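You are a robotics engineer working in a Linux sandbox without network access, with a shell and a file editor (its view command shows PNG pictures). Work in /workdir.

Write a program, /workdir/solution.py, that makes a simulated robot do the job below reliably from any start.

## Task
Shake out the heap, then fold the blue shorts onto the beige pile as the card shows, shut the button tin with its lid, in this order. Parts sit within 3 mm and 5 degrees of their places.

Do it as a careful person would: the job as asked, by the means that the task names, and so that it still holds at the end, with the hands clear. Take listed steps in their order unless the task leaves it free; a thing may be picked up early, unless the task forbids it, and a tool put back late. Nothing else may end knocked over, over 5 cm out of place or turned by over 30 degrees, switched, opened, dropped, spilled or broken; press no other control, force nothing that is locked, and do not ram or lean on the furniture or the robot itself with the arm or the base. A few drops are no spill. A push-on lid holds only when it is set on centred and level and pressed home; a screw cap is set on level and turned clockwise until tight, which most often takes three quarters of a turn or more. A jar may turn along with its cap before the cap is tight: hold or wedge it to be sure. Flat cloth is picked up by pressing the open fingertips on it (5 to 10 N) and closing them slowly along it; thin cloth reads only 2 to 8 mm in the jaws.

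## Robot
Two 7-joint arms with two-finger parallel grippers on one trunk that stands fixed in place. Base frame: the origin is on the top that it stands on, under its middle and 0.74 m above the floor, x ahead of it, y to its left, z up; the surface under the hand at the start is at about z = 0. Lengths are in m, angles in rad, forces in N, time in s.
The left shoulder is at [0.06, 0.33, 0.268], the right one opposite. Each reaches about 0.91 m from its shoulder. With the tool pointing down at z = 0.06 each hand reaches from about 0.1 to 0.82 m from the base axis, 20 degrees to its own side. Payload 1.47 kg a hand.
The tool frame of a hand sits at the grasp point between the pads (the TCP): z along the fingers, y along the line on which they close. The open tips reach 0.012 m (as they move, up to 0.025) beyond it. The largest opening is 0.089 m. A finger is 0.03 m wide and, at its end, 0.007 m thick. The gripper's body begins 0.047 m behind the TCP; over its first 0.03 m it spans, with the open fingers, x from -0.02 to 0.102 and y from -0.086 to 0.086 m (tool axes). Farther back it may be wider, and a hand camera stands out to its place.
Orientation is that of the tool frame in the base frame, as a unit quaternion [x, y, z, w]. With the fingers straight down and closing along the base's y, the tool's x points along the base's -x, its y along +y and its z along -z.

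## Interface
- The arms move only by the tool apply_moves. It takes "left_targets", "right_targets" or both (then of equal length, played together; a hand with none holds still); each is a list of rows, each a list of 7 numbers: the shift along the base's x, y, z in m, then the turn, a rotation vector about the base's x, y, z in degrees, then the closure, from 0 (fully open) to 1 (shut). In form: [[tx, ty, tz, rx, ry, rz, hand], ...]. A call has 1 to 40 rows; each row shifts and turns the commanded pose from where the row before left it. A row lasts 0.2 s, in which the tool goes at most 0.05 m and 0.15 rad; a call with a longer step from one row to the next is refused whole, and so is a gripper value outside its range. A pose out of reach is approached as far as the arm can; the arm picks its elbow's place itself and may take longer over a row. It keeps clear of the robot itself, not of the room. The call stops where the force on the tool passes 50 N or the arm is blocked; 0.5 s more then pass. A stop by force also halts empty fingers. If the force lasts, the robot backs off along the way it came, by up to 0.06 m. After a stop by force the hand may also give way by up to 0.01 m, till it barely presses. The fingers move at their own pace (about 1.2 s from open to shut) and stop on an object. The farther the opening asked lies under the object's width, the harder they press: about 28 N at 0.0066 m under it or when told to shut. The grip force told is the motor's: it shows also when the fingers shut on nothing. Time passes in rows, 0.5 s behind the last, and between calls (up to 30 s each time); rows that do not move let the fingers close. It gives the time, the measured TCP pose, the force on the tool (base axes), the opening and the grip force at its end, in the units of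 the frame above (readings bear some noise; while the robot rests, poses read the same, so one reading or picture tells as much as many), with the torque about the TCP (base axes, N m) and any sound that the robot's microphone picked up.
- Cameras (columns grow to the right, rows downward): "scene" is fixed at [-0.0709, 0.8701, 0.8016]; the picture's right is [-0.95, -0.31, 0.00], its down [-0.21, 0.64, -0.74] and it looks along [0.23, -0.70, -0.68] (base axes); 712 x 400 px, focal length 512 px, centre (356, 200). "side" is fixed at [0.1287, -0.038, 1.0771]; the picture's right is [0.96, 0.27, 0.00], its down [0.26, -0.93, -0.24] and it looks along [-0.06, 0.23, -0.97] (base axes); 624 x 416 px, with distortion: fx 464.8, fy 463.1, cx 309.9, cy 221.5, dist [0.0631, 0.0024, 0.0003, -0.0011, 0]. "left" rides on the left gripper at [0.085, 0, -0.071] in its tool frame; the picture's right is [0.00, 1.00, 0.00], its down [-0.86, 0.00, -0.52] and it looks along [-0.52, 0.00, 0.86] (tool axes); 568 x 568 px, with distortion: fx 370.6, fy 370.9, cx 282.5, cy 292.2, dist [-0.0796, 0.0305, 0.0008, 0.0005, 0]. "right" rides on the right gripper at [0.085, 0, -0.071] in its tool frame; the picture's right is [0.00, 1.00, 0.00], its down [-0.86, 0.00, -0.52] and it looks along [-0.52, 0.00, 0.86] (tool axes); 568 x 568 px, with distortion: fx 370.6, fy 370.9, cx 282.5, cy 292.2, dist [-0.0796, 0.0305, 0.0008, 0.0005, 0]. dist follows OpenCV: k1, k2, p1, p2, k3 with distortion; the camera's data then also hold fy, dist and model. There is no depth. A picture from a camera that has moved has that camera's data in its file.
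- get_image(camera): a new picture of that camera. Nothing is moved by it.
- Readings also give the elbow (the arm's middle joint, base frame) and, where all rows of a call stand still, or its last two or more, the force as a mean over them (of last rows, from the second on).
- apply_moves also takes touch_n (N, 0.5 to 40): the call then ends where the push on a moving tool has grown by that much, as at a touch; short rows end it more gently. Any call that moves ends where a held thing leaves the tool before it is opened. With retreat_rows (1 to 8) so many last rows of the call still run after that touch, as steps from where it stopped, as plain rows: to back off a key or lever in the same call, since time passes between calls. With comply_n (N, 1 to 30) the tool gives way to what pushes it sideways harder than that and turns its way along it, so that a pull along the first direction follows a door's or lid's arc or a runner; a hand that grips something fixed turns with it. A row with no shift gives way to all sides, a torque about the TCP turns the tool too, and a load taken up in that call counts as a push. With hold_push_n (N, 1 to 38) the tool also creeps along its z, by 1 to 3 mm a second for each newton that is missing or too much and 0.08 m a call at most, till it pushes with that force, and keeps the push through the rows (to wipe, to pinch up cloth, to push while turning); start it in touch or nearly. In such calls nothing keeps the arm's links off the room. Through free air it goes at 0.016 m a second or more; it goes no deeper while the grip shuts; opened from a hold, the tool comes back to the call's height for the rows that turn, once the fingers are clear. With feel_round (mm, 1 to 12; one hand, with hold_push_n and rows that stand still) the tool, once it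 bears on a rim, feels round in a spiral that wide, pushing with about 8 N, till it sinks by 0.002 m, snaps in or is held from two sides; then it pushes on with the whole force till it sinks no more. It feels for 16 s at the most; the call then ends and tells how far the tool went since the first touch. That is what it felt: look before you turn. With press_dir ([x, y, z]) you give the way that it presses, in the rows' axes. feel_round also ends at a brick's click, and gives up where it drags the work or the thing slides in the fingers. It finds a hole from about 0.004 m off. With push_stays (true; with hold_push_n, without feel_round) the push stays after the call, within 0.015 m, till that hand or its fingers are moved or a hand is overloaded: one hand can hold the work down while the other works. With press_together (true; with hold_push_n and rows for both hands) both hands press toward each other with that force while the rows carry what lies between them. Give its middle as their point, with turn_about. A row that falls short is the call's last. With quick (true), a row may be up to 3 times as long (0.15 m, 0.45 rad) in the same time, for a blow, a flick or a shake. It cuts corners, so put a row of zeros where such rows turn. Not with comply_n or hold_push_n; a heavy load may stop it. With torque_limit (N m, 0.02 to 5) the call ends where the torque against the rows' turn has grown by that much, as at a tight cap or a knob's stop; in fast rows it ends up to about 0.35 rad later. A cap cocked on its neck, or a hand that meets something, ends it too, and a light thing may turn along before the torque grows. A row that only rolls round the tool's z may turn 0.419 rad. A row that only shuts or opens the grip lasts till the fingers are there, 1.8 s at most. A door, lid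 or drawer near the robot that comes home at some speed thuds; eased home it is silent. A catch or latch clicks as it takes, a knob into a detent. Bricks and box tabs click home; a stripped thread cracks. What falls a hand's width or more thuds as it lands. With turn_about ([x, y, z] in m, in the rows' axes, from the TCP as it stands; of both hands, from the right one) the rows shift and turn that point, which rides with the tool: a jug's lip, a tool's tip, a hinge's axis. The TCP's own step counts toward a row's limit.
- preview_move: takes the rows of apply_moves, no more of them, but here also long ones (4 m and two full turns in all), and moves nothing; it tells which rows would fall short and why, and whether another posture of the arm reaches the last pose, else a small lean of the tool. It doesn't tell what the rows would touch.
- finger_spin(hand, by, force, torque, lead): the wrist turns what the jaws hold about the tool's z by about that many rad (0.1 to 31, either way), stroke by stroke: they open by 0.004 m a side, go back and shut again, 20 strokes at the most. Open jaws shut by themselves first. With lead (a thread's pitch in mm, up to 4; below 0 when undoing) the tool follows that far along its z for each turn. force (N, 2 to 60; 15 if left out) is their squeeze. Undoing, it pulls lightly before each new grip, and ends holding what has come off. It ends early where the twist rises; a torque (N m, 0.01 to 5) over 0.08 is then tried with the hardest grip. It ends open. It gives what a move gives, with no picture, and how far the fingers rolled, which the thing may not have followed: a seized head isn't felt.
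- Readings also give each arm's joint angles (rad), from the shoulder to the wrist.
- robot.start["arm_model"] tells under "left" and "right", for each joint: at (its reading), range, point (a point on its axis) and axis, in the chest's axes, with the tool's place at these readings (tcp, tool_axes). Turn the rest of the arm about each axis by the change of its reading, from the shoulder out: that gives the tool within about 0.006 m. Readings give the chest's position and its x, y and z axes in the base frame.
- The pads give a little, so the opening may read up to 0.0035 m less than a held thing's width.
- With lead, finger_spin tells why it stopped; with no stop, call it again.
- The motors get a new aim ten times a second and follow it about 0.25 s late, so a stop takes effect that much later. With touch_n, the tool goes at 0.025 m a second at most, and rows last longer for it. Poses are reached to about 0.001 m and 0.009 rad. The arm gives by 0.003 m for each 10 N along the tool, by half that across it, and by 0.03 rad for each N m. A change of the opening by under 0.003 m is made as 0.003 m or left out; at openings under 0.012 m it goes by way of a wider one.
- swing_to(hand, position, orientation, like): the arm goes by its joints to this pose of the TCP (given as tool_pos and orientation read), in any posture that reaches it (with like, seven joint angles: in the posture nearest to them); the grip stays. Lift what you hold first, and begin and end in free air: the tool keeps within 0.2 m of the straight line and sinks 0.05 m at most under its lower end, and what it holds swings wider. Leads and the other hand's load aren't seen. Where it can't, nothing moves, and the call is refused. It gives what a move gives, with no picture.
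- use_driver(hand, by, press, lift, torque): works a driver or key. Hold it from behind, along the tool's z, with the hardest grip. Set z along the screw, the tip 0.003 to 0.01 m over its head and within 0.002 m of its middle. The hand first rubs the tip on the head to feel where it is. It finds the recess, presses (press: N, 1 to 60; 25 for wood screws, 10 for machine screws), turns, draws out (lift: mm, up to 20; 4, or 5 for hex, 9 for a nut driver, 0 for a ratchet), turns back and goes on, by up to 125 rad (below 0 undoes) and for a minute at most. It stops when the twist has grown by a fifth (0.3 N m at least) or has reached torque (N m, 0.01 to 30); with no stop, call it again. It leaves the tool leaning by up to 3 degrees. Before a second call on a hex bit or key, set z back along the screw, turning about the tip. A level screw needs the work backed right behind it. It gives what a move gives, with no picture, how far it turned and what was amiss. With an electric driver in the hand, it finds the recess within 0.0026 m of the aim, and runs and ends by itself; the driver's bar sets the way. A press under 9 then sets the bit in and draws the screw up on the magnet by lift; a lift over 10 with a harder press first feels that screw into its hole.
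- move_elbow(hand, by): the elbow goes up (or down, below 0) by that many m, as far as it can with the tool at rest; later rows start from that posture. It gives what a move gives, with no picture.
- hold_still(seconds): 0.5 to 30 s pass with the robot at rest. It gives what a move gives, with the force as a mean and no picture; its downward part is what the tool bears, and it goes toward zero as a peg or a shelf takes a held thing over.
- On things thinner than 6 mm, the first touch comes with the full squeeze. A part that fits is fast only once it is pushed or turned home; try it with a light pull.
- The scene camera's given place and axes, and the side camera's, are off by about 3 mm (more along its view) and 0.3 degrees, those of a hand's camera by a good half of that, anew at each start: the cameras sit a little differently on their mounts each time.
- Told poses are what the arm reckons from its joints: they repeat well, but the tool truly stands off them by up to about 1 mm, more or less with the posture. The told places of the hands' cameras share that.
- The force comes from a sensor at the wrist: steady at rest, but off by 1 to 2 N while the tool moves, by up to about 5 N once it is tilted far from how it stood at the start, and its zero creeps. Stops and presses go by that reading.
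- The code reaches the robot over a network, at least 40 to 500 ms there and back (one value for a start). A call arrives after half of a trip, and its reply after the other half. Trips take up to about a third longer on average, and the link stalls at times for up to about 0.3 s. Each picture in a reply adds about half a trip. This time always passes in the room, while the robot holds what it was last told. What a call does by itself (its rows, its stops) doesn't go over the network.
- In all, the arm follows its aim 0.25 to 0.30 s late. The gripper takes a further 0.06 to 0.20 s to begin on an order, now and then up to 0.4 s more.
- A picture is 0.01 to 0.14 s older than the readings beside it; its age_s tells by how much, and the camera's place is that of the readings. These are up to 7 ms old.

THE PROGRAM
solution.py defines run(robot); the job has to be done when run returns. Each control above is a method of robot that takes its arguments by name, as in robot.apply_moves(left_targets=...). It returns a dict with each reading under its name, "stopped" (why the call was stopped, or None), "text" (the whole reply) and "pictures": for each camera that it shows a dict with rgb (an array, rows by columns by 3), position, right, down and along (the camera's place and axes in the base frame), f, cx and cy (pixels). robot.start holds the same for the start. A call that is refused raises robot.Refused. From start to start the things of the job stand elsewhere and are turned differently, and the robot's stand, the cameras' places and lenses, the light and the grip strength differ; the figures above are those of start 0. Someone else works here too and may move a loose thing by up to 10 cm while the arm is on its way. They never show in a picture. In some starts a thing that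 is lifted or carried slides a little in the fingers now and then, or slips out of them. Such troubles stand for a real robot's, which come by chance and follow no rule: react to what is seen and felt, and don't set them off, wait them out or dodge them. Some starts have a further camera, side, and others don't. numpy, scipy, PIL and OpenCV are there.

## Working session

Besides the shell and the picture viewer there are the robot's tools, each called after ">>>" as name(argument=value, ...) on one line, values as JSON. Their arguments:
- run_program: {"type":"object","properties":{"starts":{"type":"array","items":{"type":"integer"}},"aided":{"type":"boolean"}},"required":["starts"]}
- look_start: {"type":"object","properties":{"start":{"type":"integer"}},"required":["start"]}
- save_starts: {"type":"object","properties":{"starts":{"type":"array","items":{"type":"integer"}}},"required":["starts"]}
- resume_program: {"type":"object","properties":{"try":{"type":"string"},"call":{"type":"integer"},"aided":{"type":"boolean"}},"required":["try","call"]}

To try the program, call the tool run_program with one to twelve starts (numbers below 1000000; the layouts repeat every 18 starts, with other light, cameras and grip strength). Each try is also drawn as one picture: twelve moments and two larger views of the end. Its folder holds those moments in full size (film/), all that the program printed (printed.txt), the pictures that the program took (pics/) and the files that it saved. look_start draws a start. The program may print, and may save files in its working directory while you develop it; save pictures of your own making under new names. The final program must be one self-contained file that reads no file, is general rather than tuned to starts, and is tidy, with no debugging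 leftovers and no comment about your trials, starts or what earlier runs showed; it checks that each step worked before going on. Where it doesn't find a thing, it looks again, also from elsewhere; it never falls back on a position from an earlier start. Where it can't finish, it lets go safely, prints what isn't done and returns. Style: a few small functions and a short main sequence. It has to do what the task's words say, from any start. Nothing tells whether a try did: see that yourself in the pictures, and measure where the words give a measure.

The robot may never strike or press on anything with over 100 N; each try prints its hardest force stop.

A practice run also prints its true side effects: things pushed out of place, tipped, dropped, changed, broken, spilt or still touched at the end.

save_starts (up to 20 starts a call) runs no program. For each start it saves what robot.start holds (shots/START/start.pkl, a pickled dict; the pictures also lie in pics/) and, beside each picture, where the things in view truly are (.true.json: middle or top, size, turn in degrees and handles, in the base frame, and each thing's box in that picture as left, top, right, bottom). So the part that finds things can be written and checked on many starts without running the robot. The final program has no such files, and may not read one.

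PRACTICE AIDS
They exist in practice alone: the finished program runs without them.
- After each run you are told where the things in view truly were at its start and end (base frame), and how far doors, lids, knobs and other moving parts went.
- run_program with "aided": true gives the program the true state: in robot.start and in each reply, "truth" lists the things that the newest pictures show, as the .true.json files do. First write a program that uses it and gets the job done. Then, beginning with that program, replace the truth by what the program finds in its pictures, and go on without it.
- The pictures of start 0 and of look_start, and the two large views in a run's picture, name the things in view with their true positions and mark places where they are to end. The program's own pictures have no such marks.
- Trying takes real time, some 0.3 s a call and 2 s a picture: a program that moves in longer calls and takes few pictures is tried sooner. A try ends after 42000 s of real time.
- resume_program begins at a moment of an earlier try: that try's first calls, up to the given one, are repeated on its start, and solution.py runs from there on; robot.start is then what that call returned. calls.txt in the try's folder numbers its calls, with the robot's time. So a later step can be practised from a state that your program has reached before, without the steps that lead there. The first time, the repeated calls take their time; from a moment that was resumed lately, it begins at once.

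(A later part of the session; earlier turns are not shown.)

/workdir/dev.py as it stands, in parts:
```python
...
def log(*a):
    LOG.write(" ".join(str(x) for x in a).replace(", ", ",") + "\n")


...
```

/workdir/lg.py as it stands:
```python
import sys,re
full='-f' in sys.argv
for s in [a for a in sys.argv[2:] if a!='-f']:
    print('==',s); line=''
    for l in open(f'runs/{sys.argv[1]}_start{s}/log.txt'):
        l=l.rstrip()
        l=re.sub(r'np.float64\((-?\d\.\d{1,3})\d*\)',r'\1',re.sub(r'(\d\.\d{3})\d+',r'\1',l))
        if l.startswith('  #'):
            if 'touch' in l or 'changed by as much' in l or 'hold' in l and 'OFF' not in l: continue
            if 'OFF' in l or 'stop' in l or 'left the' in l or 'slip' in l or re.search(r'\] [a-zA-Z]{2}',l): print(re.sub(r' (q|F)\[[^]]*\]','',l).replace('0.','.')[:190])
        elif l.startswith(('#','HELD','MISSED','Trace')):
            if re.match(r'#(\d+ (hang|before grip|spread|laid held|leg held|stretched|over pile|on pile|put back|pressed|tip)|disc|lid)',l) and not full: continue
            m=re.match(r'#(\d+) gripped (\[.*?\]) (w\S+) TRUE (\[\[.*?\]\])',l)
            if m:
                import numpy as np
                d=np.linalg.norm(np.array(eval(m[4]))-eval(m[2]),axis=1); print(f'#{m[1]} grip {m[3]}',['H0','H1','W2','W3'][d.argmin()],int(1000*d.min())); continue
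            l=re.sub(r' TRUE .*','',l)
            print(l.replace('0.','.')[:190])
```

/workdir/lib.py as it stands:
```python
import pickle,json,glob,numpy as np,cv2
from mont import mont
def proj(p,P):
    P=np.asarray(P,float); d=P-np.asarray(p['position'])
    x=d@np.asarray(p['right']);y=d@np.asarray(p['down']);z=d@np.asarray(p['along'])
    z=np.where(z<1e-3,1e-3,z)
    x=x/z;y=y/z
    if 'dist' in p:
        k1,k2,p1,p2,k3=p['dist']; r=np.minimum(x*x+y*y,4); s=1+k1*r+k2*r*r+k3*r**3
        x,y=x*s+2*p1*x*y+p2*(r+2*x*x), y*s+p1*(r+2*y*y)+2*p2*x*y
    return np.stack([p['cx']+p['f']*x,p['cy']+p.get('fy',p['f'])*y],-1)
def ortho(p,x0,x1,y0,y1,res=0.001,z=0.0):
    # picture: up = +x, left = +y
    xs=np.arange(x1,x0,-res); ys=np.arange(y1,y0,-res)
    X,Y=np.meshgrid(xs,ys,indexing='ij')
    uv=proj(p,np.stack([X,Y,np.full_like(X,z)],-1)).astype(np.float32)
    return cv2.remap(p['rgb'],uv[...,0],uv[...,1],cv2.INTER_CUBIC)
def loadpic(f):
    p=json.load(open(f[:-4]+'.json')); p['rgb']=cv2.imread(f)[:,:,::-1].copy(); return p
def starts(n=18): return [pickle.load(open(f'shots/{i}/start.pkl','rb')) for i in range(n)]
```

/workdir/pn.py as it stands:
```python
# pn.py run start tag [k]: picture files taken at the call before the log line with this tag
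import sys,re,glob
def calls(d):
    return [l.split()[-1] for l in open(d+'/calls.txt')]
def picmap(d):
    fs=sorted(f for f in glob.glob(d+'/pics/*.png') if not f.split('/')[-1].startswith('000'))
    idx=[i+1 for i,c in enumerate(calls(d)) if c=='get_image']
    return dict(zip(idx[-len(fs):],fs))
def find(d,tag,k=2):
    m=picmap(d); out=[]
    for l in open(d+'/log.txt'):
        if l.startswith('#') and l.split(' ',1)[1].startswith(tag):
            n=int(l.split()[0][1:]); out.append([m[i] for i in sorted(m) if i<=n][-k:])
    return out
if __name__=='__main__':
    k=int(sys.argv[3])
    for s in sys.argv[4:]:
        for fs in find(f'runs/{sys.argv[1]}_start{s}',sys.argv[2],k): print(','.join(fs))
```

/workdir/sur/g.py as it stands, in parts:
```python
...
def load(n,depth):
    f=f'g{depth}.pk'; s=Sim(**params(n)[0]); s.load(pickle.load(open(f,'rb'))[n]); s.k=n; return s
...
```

```bash
cd /workdir; python3 lg.py 024 0 1 3 5 8 11 12 13 14 15 16 17 | grep -v -E "^#[0-9]+ (opened|brushed|seam taken|hip taken)" | cut -c1-170; python3 fin.py 024 0 5 12 15 8 13 16 3 11 14 17
```

```text
== 0
  #13 t3.0 r650 | r [.373,-.08,.031] w6.3 OFF [.002,.0,-.057] .01
#31 grip w3.6 H1 17
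#51 grip w2.3 H0 31
#60 open origin [.181,.023] angle -4.6 fit=.955 waist=.371 good=True
#76 open origin [.125,-.003] angle -.3 fit=.899 waist=.362 good=True
  #78 t157.3 r4311 | l [.148,-.177,.036] w8.9 OFF [-.001,.0,-.008] .01 | r [.433,-.242,.066] w.0 OFF [-.001,-.004,-.008] .01
#80 nipped w8.9 .0 {'more': .0}
  #81 t159.8 r4391 | l [.147,-.175,.092] w8.3 | r [.432,-.242,.124] w.0 stopped in row 2 (right hand): the held thing left the tool; the commanded pose is now the measure
#83 seam lifted w8.3 .0 
#89 nipped w8.3 7.6 {'more': .01}
  #90 t176.8 r4862 | r [.433,-.245,.124] w.0 stopped in row 2 (right hand): the held thing left the tool; the commanded pose is now the measured one
#92 seam lifted w8.3 .0 
  #96 t191.7 r5230 | r [.435,-.241,.066] w3.6 OFF [.001,.001,-.008] .00
#98 nipped w8.3 3.6 {'more': .02}
#101 seam lifted w8.3 3.6 
#116 doubled origin [.124,-.009] angle -4.8 fit=.884
  #118 t226.7 r5908 | l [.427,.223,.029] w7.6 OFF [.004,-.003,-.008] .00 | r [.388,-.012,.031] w9.9
#corners over pile [[135,274,217],[130,312,200],[83,190,104],[52,178,124]]
#corners on pile [[150,269,42],[99,322,35],[-6,192,45],[-2,177,71]]
#136 done pile [.164,-.41] -4.0 off [[-8,-1],[12,5]] fit .913
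#corners [[150,269,42],[99,322,33],[-6,192,45],[-2,177,72]] top .08
#165 trouble the lid does not go over the tin
#192 trouble the lid does not go over the tin
#219 trouble the lid does not go over the tin
#246 trouble the lid does not go over the tin
  #276 t511.9 r7301 | l [.298,.503,.111] w19.5 OFF [-.001,.001,-.009] .01
== 1
  #13 t23.4 r583 | r [.375,-.077,.029] w1.4 OFF [.002,.0,-.019] .01
#31 grip w2.4 H1 22
#51 grip w3.2 H0 32
#60 open origin [.181,.002] angle -2.2 fit=.928 waist=.368 good=True
#76 open origin [.125,-.005] angle -.9 fit=.863 waist=.366 good=True
  #78 t129.7 r3192 | l [.146,-.184,.028] w3.2 OFF [-.001,.0,-.016] .01 | r [.43,-.218,.036] w.0 OFF [-.002,-.002,-.038] .01
#80 nipped w3.2 .0 {'more': .0}
#83 seam lifted w3.2 .0 
  #87 t141.5 r3537 | r [.432,-.219,.054] w.0 OFF [-.0,-.0,-.02] .01
#89 nipped w3.2 .0 {'more': .01}
#92 seam lifted w3.2 .0 
  #96 t152.0 r3927 | r [.432,-.213,.06] w3.8 OFF [.0,.001,-.014] .01 stops so far: 1,the hardest at 50 N stopped in row 16 (right hand): the force on the tool passed its 
#98 nipped w3.2 3.8 {'more': .02}
  #99 t153.6 r3975 | r [.432,-.214,.119] w.0 stops so far: 1,the hardest at 50 N
#101 seam lifted w3.2 .0 
#102 trouble the side seam does not stay in the fingers
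Traceback (most recent call last):
== 3
  #13 t22.5 r539 | r [.186,.202,.029] w9.6 OFF [.001,.002,-.019] .00
#31 grip w3.3 H1 40
#51 grip w1.5 H0 19
#60 open origin [.186,.005] angle -7.5 fit=.963 waist=.369 good=True
#76 open origin [.125,-.002] angle -3.5 fit=.912 waist=.364 good=True
  #78 t127.9 r3516 | l [.138,-.178,.03] w8.5 OFF [-.001,.002,-.014] .01 | r [.44,-.261,.067] w4.1
#80 nipped w8.5 4.1 {'more': .0}
#83 seam lifted w7.8 2.2 
#98 doubled origin [.125,-.02] angle -6.1 fit=.860
  #100 t152.3 r4305 | l [.432,.212,.03] w4.4 OFF [.002,-.003,-.008] .00 | r [.39,-.028,.029] w8.9 OFF [.001,.001,-.009] .01
#corners over pile [[159,261,197],[120,304,188],[85,195,106],[55,167,131]]
#corners on pile [[119,268,42],[85,316,42],[-9,211,42],[3,176,62]]
#118 done pile [.189,-.464] .75 off [[-12,-1],[6,7]] fit .908
#corners [[119,268,42],[85,316,39],[-9,211,42],[3,176,62]] top .077
  #150 t224.6 r5025 | l [.29,.45,.112] w19.6 OFF [-.002,-.001,-.008] .01
== 5
  #13 t27.8 r581 | r [.186,.197,.03] w1.8 OFF [.001,.001,-.018] .01
#31 grip w3.6 H1 7
#53 grip w2.7 H0 43
#62 open origin [.218,.022] angle -1.2 fit=.958 waist=.361 good=True
#78 open origin [.126,.005] angle -2.6 fit=.900 waist=.358 good=True
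  #80 t161.6 r4261 | l [.143,-.17,.028] w3.3 OFF [-.0,.001,-.016] .01 | r [.426,-.231,.066] w6.9
#82 nipped w3.3 6.9 {'more': .0}
#85 seam lifted w2.7 2.4 
#100 doubled origin [.135,.011] angle -4.7 fit=.874
#corners over pile [[167,241,184],[164,283,215],[93,200,103],[52,143,115]]
#corners on pile [[132,238,42],[136,288,42],[-10,217,38],[-15,160,58]]
#120 done pile [.202,-.505] 7.75 off [[-10,-3],[1,0]] fit .883
#corners [[132,238,42],[136,288,42],[-10,217,38],[-15,161,57]] top .084
#151 trouble the lid does not go over the tin
  #183 t35.2 r6007 | l [.3,.453,.11] w2.1 OFF [-.001,-.001,-.01] .00
== 8
  #13 t27.4 r789 | l [.309,.163,.029] w8.0 OFF [.001,-.001,-.019] .00
#35 grip w2.8 H0 20
#53 grip w2.0 H1 24
#62 open origin [.194,.004] angle -3.1 fit=.960 waist=.368 good=True
#78 open origin [.125,-.004] angle -1.0 fit=.904 waist=.356 good=True
  #80 t119.6 r2928 | l [.146,-.181,.033] w39.6 OFF [-.001,.001,-.011] .01 | r [.443,-.237,.062] w4.0 OFF [-.001,-.003,-.012] .01 stops so far: 1,the hardest at 50 N stopp
#82 nipped w39.6 4.0 {'more': .0}
  #83 t12.8 r2962 | l [.146,-.181,.092] w.0 | r [.443,-.236,.122] w.0 stops so far: 1,the hardest at 50 N
#85 seam lifted w.0 .0 
  #86 t122.6 r2970 | l [.119,-.158,.215] w88.8 stops so far: 1,the hardest at 50 N
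  #88 t124.1 r2975 | r [.408,-.238,.215] w7.8 stops so far: 1,the hardest at 50 N
  #90 t126.1 r2987 | l [.147,-.183,.043] w49.6 | r [.444,-.236,.074] w5.0 stops so far: 1,the hardest at 50 N
  #91 t135.6 r3280 | l [.148,-.184,.03] w6.8 OFF [.001,-.001,-.015] .01 | r [.444,-.236,.062] w5.2 OFF [.0,.001,-.012] .01 stops so far: 2,the hardest at 50 N stopped in 
#93 nipped w6.8 5.2 {'more': .01}
  #94 t137.0 r3330 | l [.148,-.183,.089] w3.2 | r [.443,-.236,.122] w3.6 stops so far: 2,the hardest at 50 N
#96 seam lifted w3.2 3.6 
  #99 t142.5 r3486 | l [.157,.138,.041] w3.2 | r [.446,.202,.042] w4.0 stops so far: 2,the hardest at 50 N
  #102 t144.2 r3538 | l [.157,.138,.041] w25.2 | r [.446,.202,.042] w24.8 stops so far: 2,the hardest at 50 N
  #105 t146.0 r3603 | l [.154,.187,.048] w25.2 | r [.453,.251,.048] w24.8 stops so far: 2,the hardest at 50 N
  #108 t147.4 r3666 | l [.154,.187,.128] w25.2 | r [.453,.251,.128] w24.8 stops so far: 2,the hardest at 50 N
  #109 t149.2 r3698 | l [.284,.279,.395] w88.8 | r [.287,-.079,.394] w88.4 stops so far: 2,the hardest at 50 N
#111 doubled origin [.126,-.013] angle -4.0 fit=.869
  #112 t152.4 r3726 | l [.422,.229,.036] w54.8 | r [.391,-.015,.037] w55.2 stops so far: 2,the hardest at 50 N
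  #113 t157.6 r3973 | l [.424,.226,.031] w8.8 | r [.392,-.013,.03] w12.0 OFF [.001,.002,-.008] .01 stops so far: 2,the hardest at 50 N
  #116 t16.3 r4097 | l [.348,.228,.4] w4.4 | r [.316,-.012,.401] w1.4 stops so far: 2,the hardest at 50 N
  #120 t166.7 r4342 | l [.301,-.252,.39] w4.4 | r [.303,-.496,.389] w7.2 stops so far: 2,the hardest at 50 N
#corners over pile [[161,258,208],[145,286,193],[62,195,108],[53,152,120]]
  #123 t171.7 r4524 | l [.45,-.245,.089] w4.4 | r [.453,-.487,.088] w7.2 stops so far: 2,the hardest at 50 N
#corners on pile [[132,259,41],[102,324,27],[-8,212,49],[-6,167,55]]
  #126 t174.7 r4591 | l [.477,-.24,.221] w5.0 | r [.482,-.485,.22] w49.6 stops so far: 2,the hardest at 50 N
  #127 t177.2 r4598 | l [.324,.158,.394] w88.4 | r [.305,-.362,.444] w88.8 stops so far: 2,the hardest at 50 N
#131 done pile [.201,-.524] 3.5 off [[-9,-2],[8,20]] fit .881
#corners [[132,260,41],[101,323,26],[-8,212,48],[-6,168,55]] top .085
  #132 t178.8 r4608 | l [.324,.158,.393] w88.4 stops so far: 2,the hardest at 50 N
  #133 t179.8 r4612 | r [.306,-.363,.443] w88.8 stops so far: 2,the hardest at 50 N
  #134 t18.8 r4615 | l [.324,.158,.393] w88.4 stops so far: 2,the hardest at 50 N
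  #135 t181.8 r4618 | r [.306,-.363,.442] w88.8 stops so far: 2,the hardest at 50 N
  #136 t183.7 r4624 | l [.274,.333,.314] w88.4 stops so far: 2,the hardest at 50 N
  #138 t187.0 r4636 | l [.283,.564,.144] w88.4 stops so far: 2,the hardest at 50 N
  #140 t19.2 r4647 | l [.307,.426,.145] w88.4 stops so far: 2,the hardest at 50 N
  #142 t191.6 r4653 | l [.274,.333,.315] w88.4 stops so far: 2,the hardest at 50 N
  #144 t194.7 r4665 | l [.389,.5,.144] w88.4 stops so far: 2,the hardest at 50 N
  #146 t197.8 r4677 | l [.413,.362,.145] w88.4 stops so far: 2,the hardest at 50 N
  #148 t20.0 r4686 | l [.413,.362,.145] w19.6 stops so far: 2,the hardest at 50 N
  #149 t202.8 r4695 | l [.4,.431,.08] w19.6 stops so far: 2,the hardest at 50 N
  #152 t205.9 r4710 | l [.399,.431,.064] w19.6 stops so far: 2,the hardest at 50 N
  #153 t209.3 r4721 | l [.399,.431,.034] w55.2 stops so far: 2,the hardest at 50 N
  #154 t211.7 r4732 | l [.296,.497,.08] w55.2 stops so far: 2,the hardest at 50 N
  #157 t215.7 r4751 | l [.4,.433,.08] w55.2 stops so far: 2,the hardest at 50 N
  #159 t219.8 r4766 | l [.4,.434,.034] w75.6 stops so far: 2,the hardest at 50 N
#160 trouble the lid does not go over the tin
  #161 t222.3 r4773 | l [.4,.434,.25] w88.4 stops so far: 2,the hardest at 50 N
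  #162 t223.3 r4776 | r [.306,-.363,.441] w88.8 stops so far: 2,the hardest at 50 N
  #163 t224.7 r4779 | l [.276,.335,.315] w88.4 stops so far: 2,the hardest at 50 N
  #165 t227.9 r4789 | l [.285,.566,.144] w88.4 stops so far: 2,the hardest at 50 N
  #167 t231.3 r4799 | l [.309,.428,.145] w88.4 stops so far: 2,the hardest at 50 N
  #169 t232.7 r4804 | l [.276,.334,.315] w88.4 stops so far: 2,the hardest at 50 N
  #171 t235.7 r4813 | l [.392,.504,.145] w88.4 stops so far: 2,the hardest at 50 N
  #173 t238.9 r4822 | l [.416,.366,.145] w88.4 stops so far: 2,the hardest at 50 N
  #175 t241.1 r4829 | l [.416,.366,.145] w19.6 stops so far: 2,the hardest at 50 N
  #176 t243.9 r4835 | l [.403,.435,.081] w19.6 stops so far: 2,the hardest at 50 N
  #179 t247.0 r4849 | l [.403,.435,.064] w19.6 stops so far: 2,the hardest at 50 N
  #180 t25.2 r4859 | l [.403,.435,.034] w55.2 stops so far: 2,the hardest at 50 N
  #181 t251.8 r4866 | l [.295,.498,.079] w55.2 stops so far: 2,the hardest at 50 N
  #184 t255.4 r4880 | l [.296,.498,.049] w75.6 stops so far: 2,the hardest at 50 N
  #185 t257.6 r4886 | l [.296,.497,.09] w19.6 stops so far: 2,the hardest at 50 N
  #186 t258.6 r4888 | l [.296,.497,.08] w19.6 stops so far: 2,the hardest at 50 N
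  #188 t261.8 r4903 | l [.296,.498,.065] w2.0 stops so far: 2,the hardest at 50 N
  #190 t263.0 r4908 | l [.295,.497,.111] w19.6 OFF [-.001,-.0,-.009] .01 stops so far: 2,the hardest at 50 N
  #191 t264.8 r4912 | l [.236,.463,.195] w19.6 stops so far: 2,the hardest at 50 N
  #193 t267.1 r4919 | l [.237,.462,.25] w88.4 stops so far: 2,the hardest at 50 N
  #194 t268.1 r4922 | r [.306,-.363,.44] w88.8 stops so far: 2,the hardest at 50 N
== 11
  #13 t23.4 r518 | l [.312,.161,.03] w6.0 OFF [.002,-.0,-.018] .01
#33 grip w2.4 H0 16
#51 grip w2.7 H1 53
#60 open origin [.163,-.016] angle -2.2 fit=.960 waist=.360 good=True
#76 open origin [.128,-.016] angle .0 fit=.924 waist=.356 good=True
#80 nipped w7.2 9.6 {'more': .0}
#83 seam lifted w4.8 8.4 
#98 doubled origin [.127,-.022] angle -5.0 fit=.868
#corners over pile [[181,235,204],[157,246,210],[75,197,106],[48,161,124]]
#corners on pile [[163,235,43],[139,255,42],[-9,210,47],[-3,173,60]]
#118 done pile [.196,-.49] 8.0 off [[-7,-1],[7,-11]] fit .898
#corners [[163,235,42],[140,254,42],[-9,210,47],[-3,173,59]] top .079
  #127 t182.9 r4737 | l [.305,.438,.145] w88.8 OFF [-.002,.008,-.0] .22 left hand out of reach,approached as far as the arm can: row 12 (row 12: the arm would meet the ro
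  #129 t185.4 r4745 | l [.301,.425,.165] w88.8 OFF [.025,.091,-.15] .31 left hand out of reach,approached as far as the arm can: row 1 (row 1: the arm would meet the robo
  #150 t217.6 r4856 | l [.295,.498,.092] w2.1 OFF [-.001,-.001,-.028] .01 stopped in row 2 (left hand): the held thing left the tool; the commanded pose is now the measur
== 12
  #13 t26.3 r734 | r [.372,-.077,.03] w6.8 OFF [.001,.0,-.018] .01
#31 grip w3.2 H1 15
#51 grip w2.7 H0 34
#60 open origin [.191,.032] angle -8.5 fit=.964 waist=.364 good=True
#76 open origin [.127,-.005] angle -1.6 fit=.903 waist=.366 good=True
  #78 t123.3 r3459 | l [.143,-.181,.033] w8.3 OFF [-.004,.001,-.011] .01 | r [.429,-.248,.066] w.0
#80 nipped w8.3 .0 {'more': .0}
  #81 t124.6 r3526 | l [.146,-.181,.09] w8.0 | r [.428,-.249,.124] w.0 stopped in row 2 (right hand): the held thing left the tool; the commanded pose is now the measured
#83 seam lifted w8.0 .0 
#89 nipped w8.0 7.1 {'more': .01}
#92 seam lifted w8.0 2.7 
#107 doubled origin [.129,-.016] angle -3.2 fit=.881
  #109 t16.6 r4642 | l [.424,.229,.03] w4.1 OFF [.003,-.004,-.008] .01 | r [.393,-.011,.031] w11.2
#corners over pile [[168,253,195],[120,322,199],[92,210,103],[47,164,133]]
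#corners on pile [[128,259,41],[103,325,28],[-6,227,31],[3,179,66]]
#127 done pile [.149,-.453] -6.75 off [[-14,2],[-3,18]] fit .841
#corners [[128,259,41],[102,326,28],[-6,227,30],[2,179,65]] top .089
  #160 t228.3 r5236 | l [.202,.457,.187] w19.6 OFF [-.0,-.0,-.008] .01
== 13
  #13 t26.5 r580 | r [.259,-.042,.029] w3.7 OFF [.001,.001,-.029] .01
#35 grip w2.5 H0 26
#53 grip w1.9 H1 17
#62 open origin [.187,-.018] angle -1.6 fit=.954 waist=.368 good=True
#78 open origin [.14,-.015] angle 1.3 fit=.882 waist=.354 good=True
  #80 t147.0 r3602 | l [.168,-.186,.037] w4.0 OFF [-.001,.002,-.037] .01 | r [.443,-.228,.066] w2.5 OFF [.0,-.002,-.008] .01
#82 nipped w4.0 2.5 {'more': .0}
#85 seam lifted w4.0 2.5 
#100 doubled origin [.128,-.013] angle -4.5 fit=.878
#corners over pile [[149,296,233],[162,256,245],[49,155,130],[91,186,104]]
#corners on pile [[133,307,42],[170,245,41],[-1,164,71],[7,190,46]]
#120 done pile [.177,-.418] -2.5 off [[-21,-1],[17,0]] fit .901
#corners [[133,307,42],[170,245,41],[-2,164,70],[7,190,46]] top .084
  #129 t218.4 r5169 | l [.276,.443,.146] w88.7 OFF [-.004,.021,.001] .50 left hand out of reach,approached as far as the arm can: row 11 (row 11: the arm would meet the r
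  #131 t22.7 r5176 | l [.276,.43,.166] w88.7 OFF [-.0,.096,-.149] .25 left hand out of reach,approached as far as the arm can: row 1 (row 1: the arm would meet the robot'
  #152 t258.2 r5315 | l [.267,.491,.111] w2.5 OFF [-.001,-.001,-.009] .00
== 14
  #13 t25.9 r595 | r [.371,-.074,.031] w7.2 OFF [.002,.0,-.017] .01
#31 grip w4.0 H1 31
#51 grip w2.4 H0 36
#60 open origin [.171,-.008] angle -2.8 fit=.957 waist=.372 good=True
#76 open origin [.127,-.006] angle -1.6 fit=.910 waist=.360 good=True
  #78 t14.9 r3954 | l [.144,-.18,.032] w7.6 OFF [-.003,.002,-.012] .01 | r [.434,-.256,.066] w.0
#80 nipped w7.6 .0 {'more': .0}
#83 seam lifted w4.0 .0 
#89 nipped w4.0 2.4 {'more': .01}
#92 seam lifted w4.0 2.4 
#107 doubled origin [.132,-.012] angle -3.3 fit=.913
  #109 t185.5 r5076 | l [.426,.213,.029] w6.8 OFF [.003,-.002,-.008] .01 | r [.396,-.013,.03] w6.8 OFF [-.0,.001,-.008] .00
#corners over pile [[151,244,191],[129,293,204],[81,183,112],[66,143,132]]
#corners on pile [[116,246,41],[109,295,45],[-3,200,48],[3,156,61]]
#127 done pile [.156,-.452] -6.0 off [[-12,-6],[-3,4]] fit .928
#corners [[116,246,41],[108,295,44],[-3,200,48],[3,157,62]] top .08
  #159 t263.6 r5707 | l [.29,.437,.111] w19.6 OFF [-.001,-.0,-.009] .00
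== 15
  #13 t21.7 r575 | r [.182,.203,.029] w9.9 OFF [.001,.002,-.019] .01
#31 grip w3.7 H1 35
#53 grip w2.1 W3 36
#73 grip w3.2 H1 24
#82 open origin [.5,-.202] angle .0 fit=.0 waist=.096 good=False
#83 again None
#101 grip w4.4 H1 6
#121 grip w2.3 H0 25
#130 open origin [.181,.018] angle -2.8 fit=.960 waist=.372 good=True
#146 open origin [.125,-.006] angle -.3 fit=.895 waist=.360 good=True
  #148 t212.3 r5289 | l [.148,-.183,.028] w8.7 OFF [-.001,.001,-.016] .01 | r [.445,-.233,.062] w9.7 OFF [-.001,-.001,-.012] .01
#150 nipped w8.7 9.7 {'more': .0}
#153 seam lifted w8.7 9.2 
#168 doubled origin [.132,-.009] angle -.6 fit=.914
  #170 t238.1 r5821 | l [.414,.23,.029] w6.4 OFF [.002,-.001,-.008] .01 | r [.397,.002,.031] w9.2
#corners over pile [[137,236,182],[125,276,187],[104,165,105],[53,165,130]]
#corners on pile [[89,231,41],[93,279,53],[-3,181,30],[4,176,72]]
#188 done pile [.185,-.505] -1.5 off [[-12,-14],[-2,-12]] fit .912
#corners [[89,231,41],[93,279,53],[-3,181,30],[4,177,71]] top .084
  #223 t306.3 r6344 | l [.229,.404,.242] w88.3 OFF [-.001,-.0,-.008] .01
== 16
  #13 t24.9 r601 | r [.187,.204,.029] w8.4 OFF [.002,.002,-.019] .01
#31 grip w2.8 H1 15
#51 grip w3.2 H0 37
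#60 open origin [.163,.02] angle -2.8 fit=.948 waist=.372 good=True
#76 open origin [.122,.0] angle -.6 fit=.890 waist=.360 good=True
  #78 t141.0 r3872 | l [.145,-.173,.036] w6.0 | r [.425,-.231,.066] w5.6 OFF [-.0,-.003,-.008] .01
#80 nipped w6.0 5.6 {'more': .0}
#83 seam lifted w6.0 2.4 
#98 doubled origin [.126,.003] angle -2.2 fit=.886
  #100 t172.2 r4805 | l [.415,.226,.03] w6.9 | r [.392,.002,.03] w1.4 OFF [.001,.001,-.008] .01
#corners over pile [[138,210,184],[131,285,195],[97,197,101],[61,172,130]]
#corners on pile [[113,208,44],[97,290,56],[-13,208,44],[7,178,69]]
#118 done pile [.201,-.45] 7.75 off [[-30,-24],[8,-11]] fit .852
#corners [[113,208,43],[96,290,56],[-13,208,44],[7,178,69]] top .084
#147 trouble the lid does not go over the tin
  #177 t296.6 r5691 | l [.279,.47,.112] w19.6 OFF [-.001,-.0,-.008] .01
== 17
  #13 t28.0 r604 | l [.308,.159,.028] w2.6 OFF [.001,-.001,-.02] .01
#35 grip w2.6 H0 54
#55 grip w2.6 H1 46
#65 trouble the shorts are not seen
#87 grip w2.6 H1 18
#107 grip w2.3 H0 42
#116 open origin [.177,-.006] angle -3.4 fit=.961 waist=.368 good=True
#132 open origin [.126,-.006] angle -1.9 fit=.912 waist=.360 good=True
  #134 t254.0 r6008 | l [.144,-.182,.028] w6.9 OFF [-.002,.002,-.016] .01 | r [.453,-.25,.067] w2.6
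#136 nipped w6.9 2.6 {'more': .0}
#139 seam lifted w5.3 2.3 
#154 doubled origin [.128,-.014] angle -4.6 fit=.884
  #156 t29.9 r6639 | l [.427,.22,.029] w7.9 OFF [.002,-.003,-.008] .01 | r [.393,-.018,.03] w7.6 OFF [.001,-.0,-.008] .01
#corners over pile [[151,253,186],[128,299,194],[85,190,106],[53,178,126]]
#corners on pile [[102,257,42],[99,319,48],[-9,210,43],[2,195,66]]
#174 done pile [.197,-.479] .0 off [[-12,1],[5,13]] fit .902
#corners [[102,257,42],[99,319,48],[-9,210,42],[2,196,65]] top .077
  #207 t38.7 r7339 | l [.209,.42,.187] w19.5 OFF [-.001,-.0,-.008] .01
```

View /workdir/v/a.png

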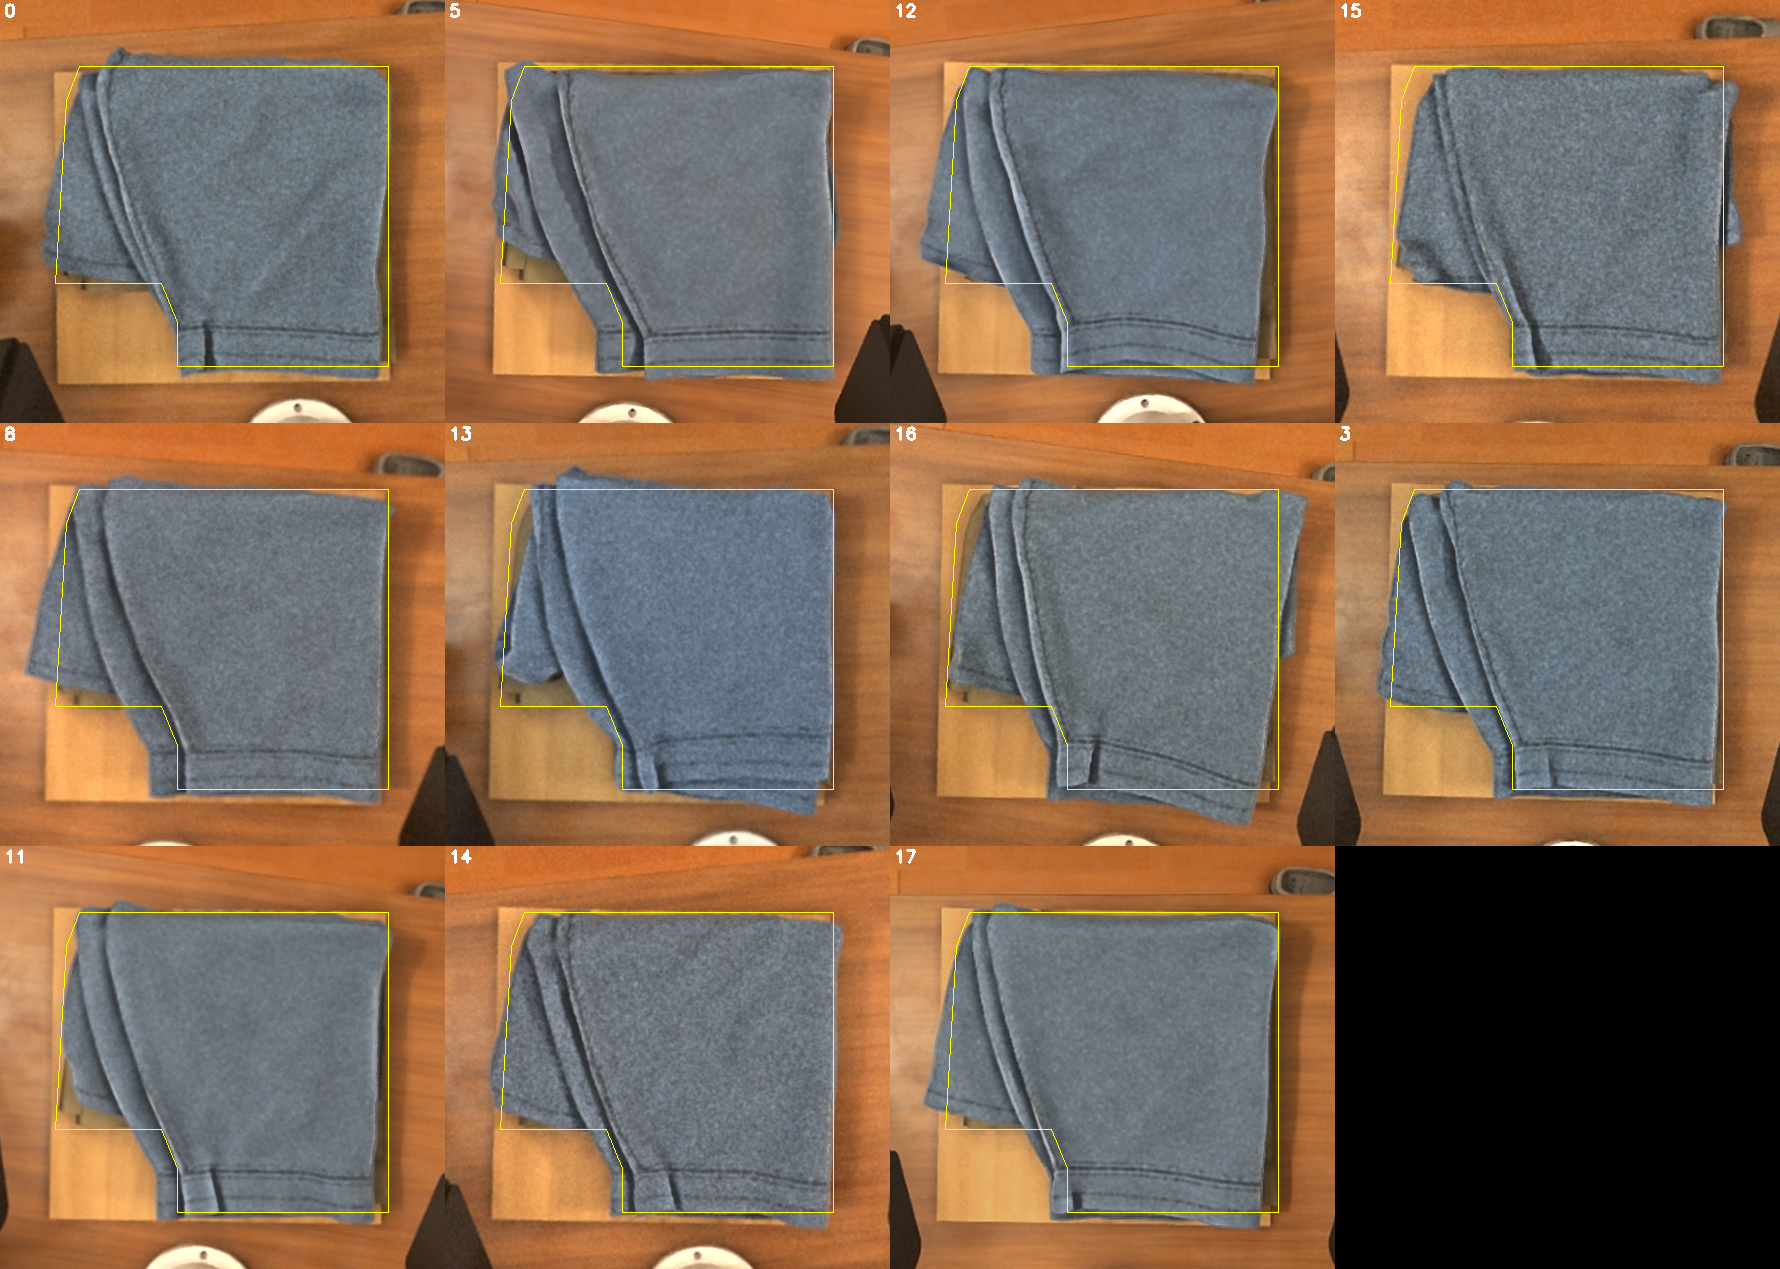

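```bash
cd /workdir; sed -i "s/            if 'touch' in l or/            l=re.sub(r' stops so far: \\\\d+(,the hardest at \\\\d+ N)?','',l)\n            if 'touch' in l or/" lg.py; python3 - <<'E'
import glob,re
for s in (0,5,8,16,3,11,12,13,14,15,17):
    print('==',s); o=[]
    for l in open(f'/workdir/runs/024_start{s}/log.txt'):
        m=re.match(r'#lid (\w+) z (\S+) at (\[.*?\]) tin (\[.*?\]|None) lid (\[.*?\]) (\S+)',l)
        if l.startswith('#disc'): o.append(re.sub(r'\s+',' ',l[6:7]+l[9:]).strip())
        if m and m[1]=='set':
            a,b=eval(m[4]),eval(m[5]); print('  ',' '.join(o),f"| set {m[2]} at {m[3]} tin {a[:2]} lid {b} t{m[6]}"); o=[]
E
python3 dual.py 0.05,0.62,-0.42,0.32 0.0016 4 $(for s in 0 1 8 12 14 15 3 11; do python3 pn.py 024 open 2 $s | tail -1; done)
```

```text
== 0
   t 0.67 [-3.9 2.8] t 0.77 [ 1.3 -0.5] t 0.68 [-4.1 2. ] l 1.00 [-3.1 4.4] l 1.00 [2.1 0.4] l 1.00 [-3.5 3.1] | set 0.0580 at [0.2986 0.5028] tin [0.3, 0.502] lid [0.302, 0.504, 0.044] t5
   t 0.67 [-3.3 3.4] t 0.75 [ 1.3 -0.1] t 0.62 [-4.1 2.1] l 1.00 [-3. 3.3] l 1.00 [ 2. -0.5] l 1.00 [-3.4 2.3] | set 0.0606 at [0.2986 0.503 ] tin [0.3, 0.502] lid [0.3, 0.504, 0.044] t2
   t 0.64 [-3.7 3.4] t 0.77 [ 1.3 -0.4] t 0.63 [-4.3 2.1] l 1.00 [-3.5 4.3] l 1.00 [1.9 0.3] l 1.00 [-3.5 3.1] | set 0.0607 at [0.2985 0.5029] tin [0.299, 0.502] lid [0.299, 0.504, 0.044] t1
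   t 0.64 [-2.7 3.2] t 0.74 [ 1.9 -0.4] t 0.64 [-3.1 2. ] l 1.00 [-3.8 4.1] l 1.00 [ 1.4 -0.1] l 1.00 [-4. 2.7] | set 0.0605 at [0.2984 0.5028] tin [0.299, 0.502] lid [0.3, 0.504, 0.044] t4
   t 0.63 [-2.7 3.6] t 0.79 [ 2.1 -0.4] t 0.64 [-3.5 2.1] l 1.00 [-3.5 4.2] l 1.00 [1.7 0.2] l 1.00 [-3.7 2.7] | set 0.0491 at [0.2983 0.5029] tin [0.3, 0.503] lid [0.3, 0.503, 0.032] t0
== 5
   t 0.38 [ 1.3 -0.4] t 0.71 [ 0.7 -2.1] t 0.78 [ 0.3 -1.3] t 0.57 [1.1 0.2] l 1.00 [1.9 1.5] l 1.00 [ 0.2 -1.6] l 1.00 [0.9 0.9] | set 0.0612 at [0.3007 0.4535] tin [0.3, 0.454] lid [0.302, 0.454, 0.044] t7
   t 0.37 [ 1.1 -0.1] t 0.74 [ 1.1 -1.7] t 0.85 [ 0.3 -1.7] t 0.63 [0.9 0.4] l 0.99 [1.4 1.8] l 1.00 [ 0.1 -1.1] l 1.00 [0.4 1.2] | set 0.0484 at [0.3006 0.4534] tin [0.301, 0.454] lid [0.301, 0.454, 0.032] t0
== 8
   t 0.67 [ 1.5 -0.1] t 0.80 [-0.6 0.7] t 0.72 [ 1.7 -0.3] l 1.00 [ 1.7 -0.3] l 1.00 [0. 0.5] l 1.00 [ 1.5 -0.3] | set 0.0609 at [0.2956 0.4972] tin [0.295, 0.497] lid [0.298, 0.499, 0.044] t9
   t 0.70 [ 2.1 -0.5] t 0.79 [-0.4 0.7] t 0.73 [ 1.9 -0.1] l 1.00 [1.8 0.6] l 1.00 [0.1 1.2] l 1.00 [2.2 0. ] | set 0.0489 at [0.2958 0.4973] tin [0.295, 0.497] lid [0.295, 0.498, 0.032] t0
== 16
   t 0.50 [-1.6 3. ] t 0.74 [ 1.3 -0.5] t 0.68 [-2. 1.6] l 1.00 [-1.9 3.3] l 1.00 [ 0.8 -0.2] l 1.00 [-1.9 2.1] | set 0.0609 at [0.2797 0.4686] tin [0.28, 0.469] lid [0.281, 0.47, 0.043] t7
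   t 0.56 [-1.9 3.1] t 0.74 [ 1.2 -0.4] t 0.68 [-2.1 1.9] l 1.00 [-1.8 4. ] l 1.00 [1.1 0.3] l 1.00 [-2.2 2.8] | set 0.0490 at [0.2796 0.4698] tin [0.28, 0.47] lid [0.28, 0.471, 0.032] t0
== 3
   t 0.49 [1.2 0.6] t 0.84 [1.8 0.4] t 0.73 [0.6 0.6] l 1.00 [0.3 0.5] l 1.00 [1.7 0.3] l 1.00 [0.5 0.3] | set 0.0491 at [0.2902 0.4495] tin [0.29, 0.45] lid [0.29, 0.449, 0.032] t0
== 11
   t 0.57 [1.4 0.4] t 0.74 [ 2.2 -0.2] t 0.69 [1.6 0.6] l 1.00 [0. 0.9] l 1.00 [1.7 0.3] l 1.00 [0. 0.7] | set 0.0497 at [0.2949 0.4982] tin [0.294, 0.498] lid [0.294, 0.498, 0.032] t0
== 12
   t 0.67 [-0.7 -0.9] t 0.81 [0.6 2.2] t 0.71 [-0.3 -1.3] l 1.00 [-0.9 0.2] l 1.00 [1.4 2.3] l 1.00 [ 0.1 -0.8] | set 0.0491 at [0.2632 0.4925] tin [0.264, 0.493] lid [0.264, 0.493, 0.032] t0
== 13
   t 0.56 [ 2.7 -0.7] t 0.79 [ 1.1 -0.7] t 0.75 [2.7 0.3] l 1.00 [1.3 0. ] l 1.00 [ 1.1 -0.8] l 1.00 [1.5 0.6] | set 0.0494 at [0.2669 0.4918] tin [0.266, 0.492] lid [0.266, 0.491, 0.032] t0
== 14
   t 0.39 [ 0.4 -0.3] t 0.79 [ 0.2 -1.3] t 0.67 [-0.2 0.1] l 1.00 [-0.3 1.7] l 1.00 [ 0.5 -0.4] l 1.00 [0.3 1.3] | set 0.0491 at [0.29   0.4364] tin [0.29, 0.437] lid [0.29, 0.436, 0.032] t0
== 15
   t 0.43 [-1.2 -1.7] t 0.83 [0.5 1.4] t 0.63 [ 0.1 -1.5] l 1.00 [-3.2 -0.9] l 1.00 [-0.3 1.8] l 1.00 [-0.7 -0.5] | set 0.0492 at [0.2903 0.439 ] tin [0.29, 0.439] lid [0.29, 0.439, 0.032] t0
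== 17
   t 0.43 [-0.1 -1.4] t 0.89 [-1.1 -2. ] t 0.63 [-0.5 -0.5] l 1.00 [-1.3 -0.6] l 1.00 [-1.1 -2.1] l 1.00 [-0.5 0.2] | set 0.0494 at [0.2702 0.4548] tin [0.271, 0.456] lid [0.272, 0.456, 0.032] t0
```

View /workdir/v/a.png

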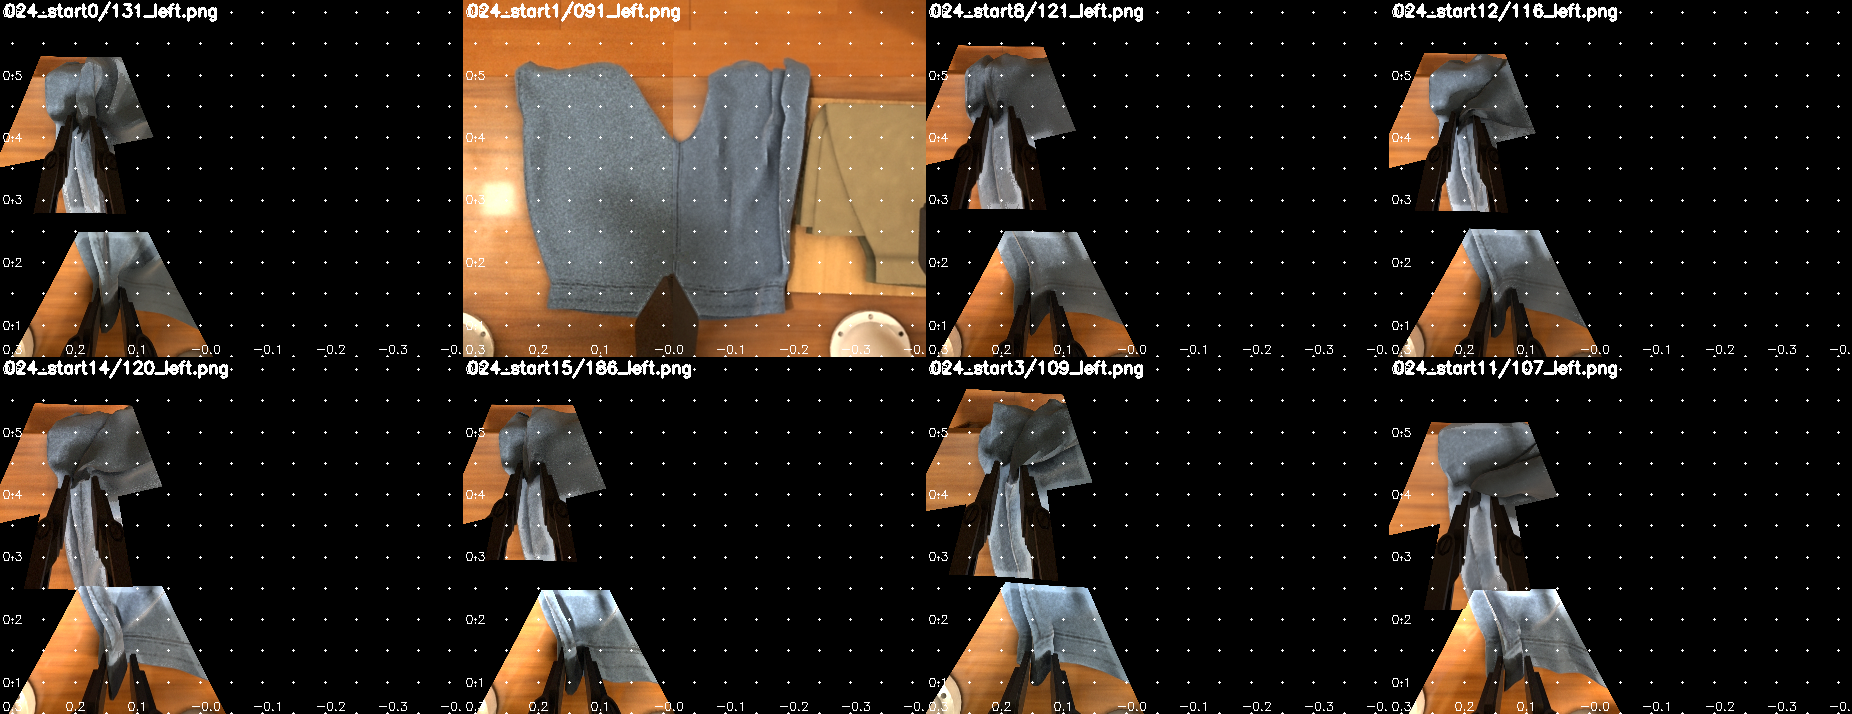

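```bash
cd /workdir; python3 - <<'E'
import re,json,glob,numpy as np
from pn import *
from scipy.spatial.transform import Rotation as Rot
for run,ss in (('024',(0,5,8,16,3,11,12,13,14,15,17)),('022',(1,4,6,7,9,10))):
  for s in ss:
    d=f'runs/{run}_start{s}'; L=open(d+'/log.txt').read().split('\n'); m=picmap(d)
    for i,l in enumerate(L):
        k=re.match(r'#lid (top|set) z (\S+) at (\[.*?\]) tin (\[.*?\]|None) lid (\[.*?\]) (\S+)',l)
        if not k: continue
        n=int(re.match(r'  #(\d+)',L[i-1])[1])+1
        j=json.load(open(m[n][:-4]+'.json'))
        pos,r,dn,al=(np.array(j[x]) for x in('position','right','down','along'))
        X=-0.857*dn-0.515*al; Z=-0.515*dn+0.857*al
        tcp=pos-0.085*X+0.071*Z
        at=np.array([float(x) for x in k[3][1:-1].split()])
        q=re.search(r'q(\[.*?\])',L[i-1])[1]
        if k[1]=='top': o=f"{run} {s} top err {np.round(1000*(tcp[:2]-at),1)} Z{np.round(Z[:2],3)} q3 {eval(q)[2]}"
        else: print(o,f"| set {k[2]} err {np.round(1000*(tcp[:2]-at),1)} Z{np.round(Z[:2],3)} q3 {eval(q)[2]}", re.search(r'F\[.*?\]',L[i-1])[0])
E
python3 dual.py 0.05,0.62,-0.42,0.32 0.0016 4 $(for s in 0 1 8 12 14 15 3 11; do python3 pn.py 024 "open origin" 2 $s | tail -1; done)
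```

```text
024 0 top err [-2.3 -0.2] Z[-0.005  0.001] q3 -1.57 | set 0.0580 err [-0.6  0.6] Z[-0.004  0.002] q3 -1.42 F[0.9,0.4,-0.3]
024 0 top err [-0.8 -0.4] Z[-0.004  0.001] q3 -1.57 | set 0.0606 err [-1.2  1.4] Z[-0.006 -0.003] q3 -1.41 F[0.8,0.4,-0.3]
024 0 top err [-0.4 -1.1] Z[-0.002  0.002] q3 -1.57 | set 0.0607 err [-1.6  1.3] Z[-0.007  0.001] q3 -1.4 F[1.2,0.0,0.0]
024 0 top err [-1.8 -0.2] Z[-0.003  0.001] q3 -1.57 | set 0.0605 err [-1.6  0.8] Z[-0.005  0.001] q3 -1.4 F[0.4,-0.2,-0.5]
024 0 top err [-1.3 -0. ] Z[-0.007 -0.001] q3 -1.58 | set 0.0491 err [-1.1  0.4] Z[-0.005 -0.   ] q3 -1.46 F[1.2,-0.4,0.8]
024 5 top err [-0.2  0.3] Z[0.006 0.002] q3 -1.61 | set 0.0612 err [1.8 0.2] Z[-0.005 -0.005] q3 -1.37 F[0.2,0.0,-0.2]
024 5 top err [-0.9  1.2] Z[-0.003 -0.006] q3 -1.6 | set 0.0484 err [ 1.1 -0.1] Z[-0.001 -0.003] q3 -1.43 F[0.1,0.1,0.5]
024 8 top err [-2.  -1.7] Z[-0.003 -0.004] q3 -1.58 | set 0.0609 err [0.8 1.1] Z[0.004 0.004] q3 -1.39 F[-0.3,-0.2,-0.1]
024 8 top err [-0.5  0.1] Z[ 0.001 -0.002] q3 -1.58 | set 0.0489 err [0.2 1. ] Z[-0.003 -0.   ] q3 -1.44 F[-0.3,-0.3,0.0]
024 16 top err [-0.9  0.5] Z[-0.001  0.002] q3 -1.6 | set 0.0609 err [-0.4  1.5] Z[-0.004 -0.003] q3 -1.36 F[0.0,0.5,-0.3]
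024 16 top err [-0.5  0.2] Z[-0.002 -0.001] q3 -1.6 | set 0.0490 err [-0.3  1.3] Z[-0.003 -0.002] q3 -1.41 F[-0.5,0.2,0.6]
024 3 top err [-1.1  0.9] Z[ 0.002 -0.006] q3 -1.6 | set 0.0491 err [0.1 0.3] Z[-0.001  0.001] q3 -1.39 F[0.1,-0.4,0.6]
024 11 top err [0.5 0.9] Z[-0.002 -0.003] q3 -1.55 | set 0.0497 err [ 0.1 -0.1] Z[-0.002 -0.002] q3 -1.7 F[-0.3,-0.3,0.4]
024 12 top err [-1.   0.1] Z[0.005 0.005] q3 -1.54 | set 0.0491 err [-0.4  0.9] Z[-0.004  0.001] q3 -1.38 F[-0.1,-0.1,0.7]
024 13 top err [-0.3  0.4] Z[0.002 0.003] q3 -1.59 | set 0.0494 err [ 0.3 -0.5] Z[-0.005 -0.004] q3 -1.74 F[-0.2,-0.1,1.1]
024 14 top err [ 0.2 -1.5] Z[-0.001  0.002] q3 -1.59 | set 0.0491 err [ 0.  -1.3] Z[-0.002  0.001] q3 -1.4 F[0.2,0.0,0.3]
024 15 top err [0.4 1.1] Z[0.    0.001] q3 -1.59 | set 0.0492 err [-0.   0.8] Z[-0.009 -0.   ] q3 -1.4 F[0.0,-0.2,0.7]
024 17 top err [-1.1 -0. ] Z[-0.001 -0.   ] q3 -1.52 | set 0.0494 err [-0. -0.] Z[-0.006 -0.001] q3 -1.33 F[-0.5,-0.2,0.8]
022 1 top err [-0.   0.6] Z[-0.    -0.003] q3 -1.6 | set 0.0488 err [-0.3  1.6] Z[-0.003 -0.001] q3 -1.3 F[-0.2,0.4,0.3]
022 4 top err [ 0.2 -0.4] Z[-0.004  0.002] q3 -1.56 | set 0.0482 err [-0.7  0.7] Z[-0.001  0.001] q3 -1.29 F[-0.2,0.0,0.7]
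022 6 top err [ 0.4 -0.4] Z[0.002 0.   ] q3 -1.51 | set 0.0491 err [0.4 1.1] Z[-0.001 -0.003] q3 -1.32 F[0.1,0.2,0.1]
022 7 top err [0.2 0. ] Z[-0.    -0.001] q3 -1.52 | set 0.0489 err [ 0.8 -1.1] Z[ 0.002 -0.   ] q3 -1.22 F[-0.1,0.3,0.4]
022 9 top err [0.6 0.8] Z[-0.002 -0.   ] q3 -1.61 | set 0.0484 err [0.5 0.5] Z[-0.    -0.001] q3 -1.23 F[0.1,-0.1,0.0]
022 10 top err [ 0.1 -1.2] Z[-0.001 -0.   ] q3 -1.6 | set 0.0485 err [-0.9  0.6] Z[-0.005 -0.   ] q3 -1.43 F[0.2,-0.1,-0.1]
```

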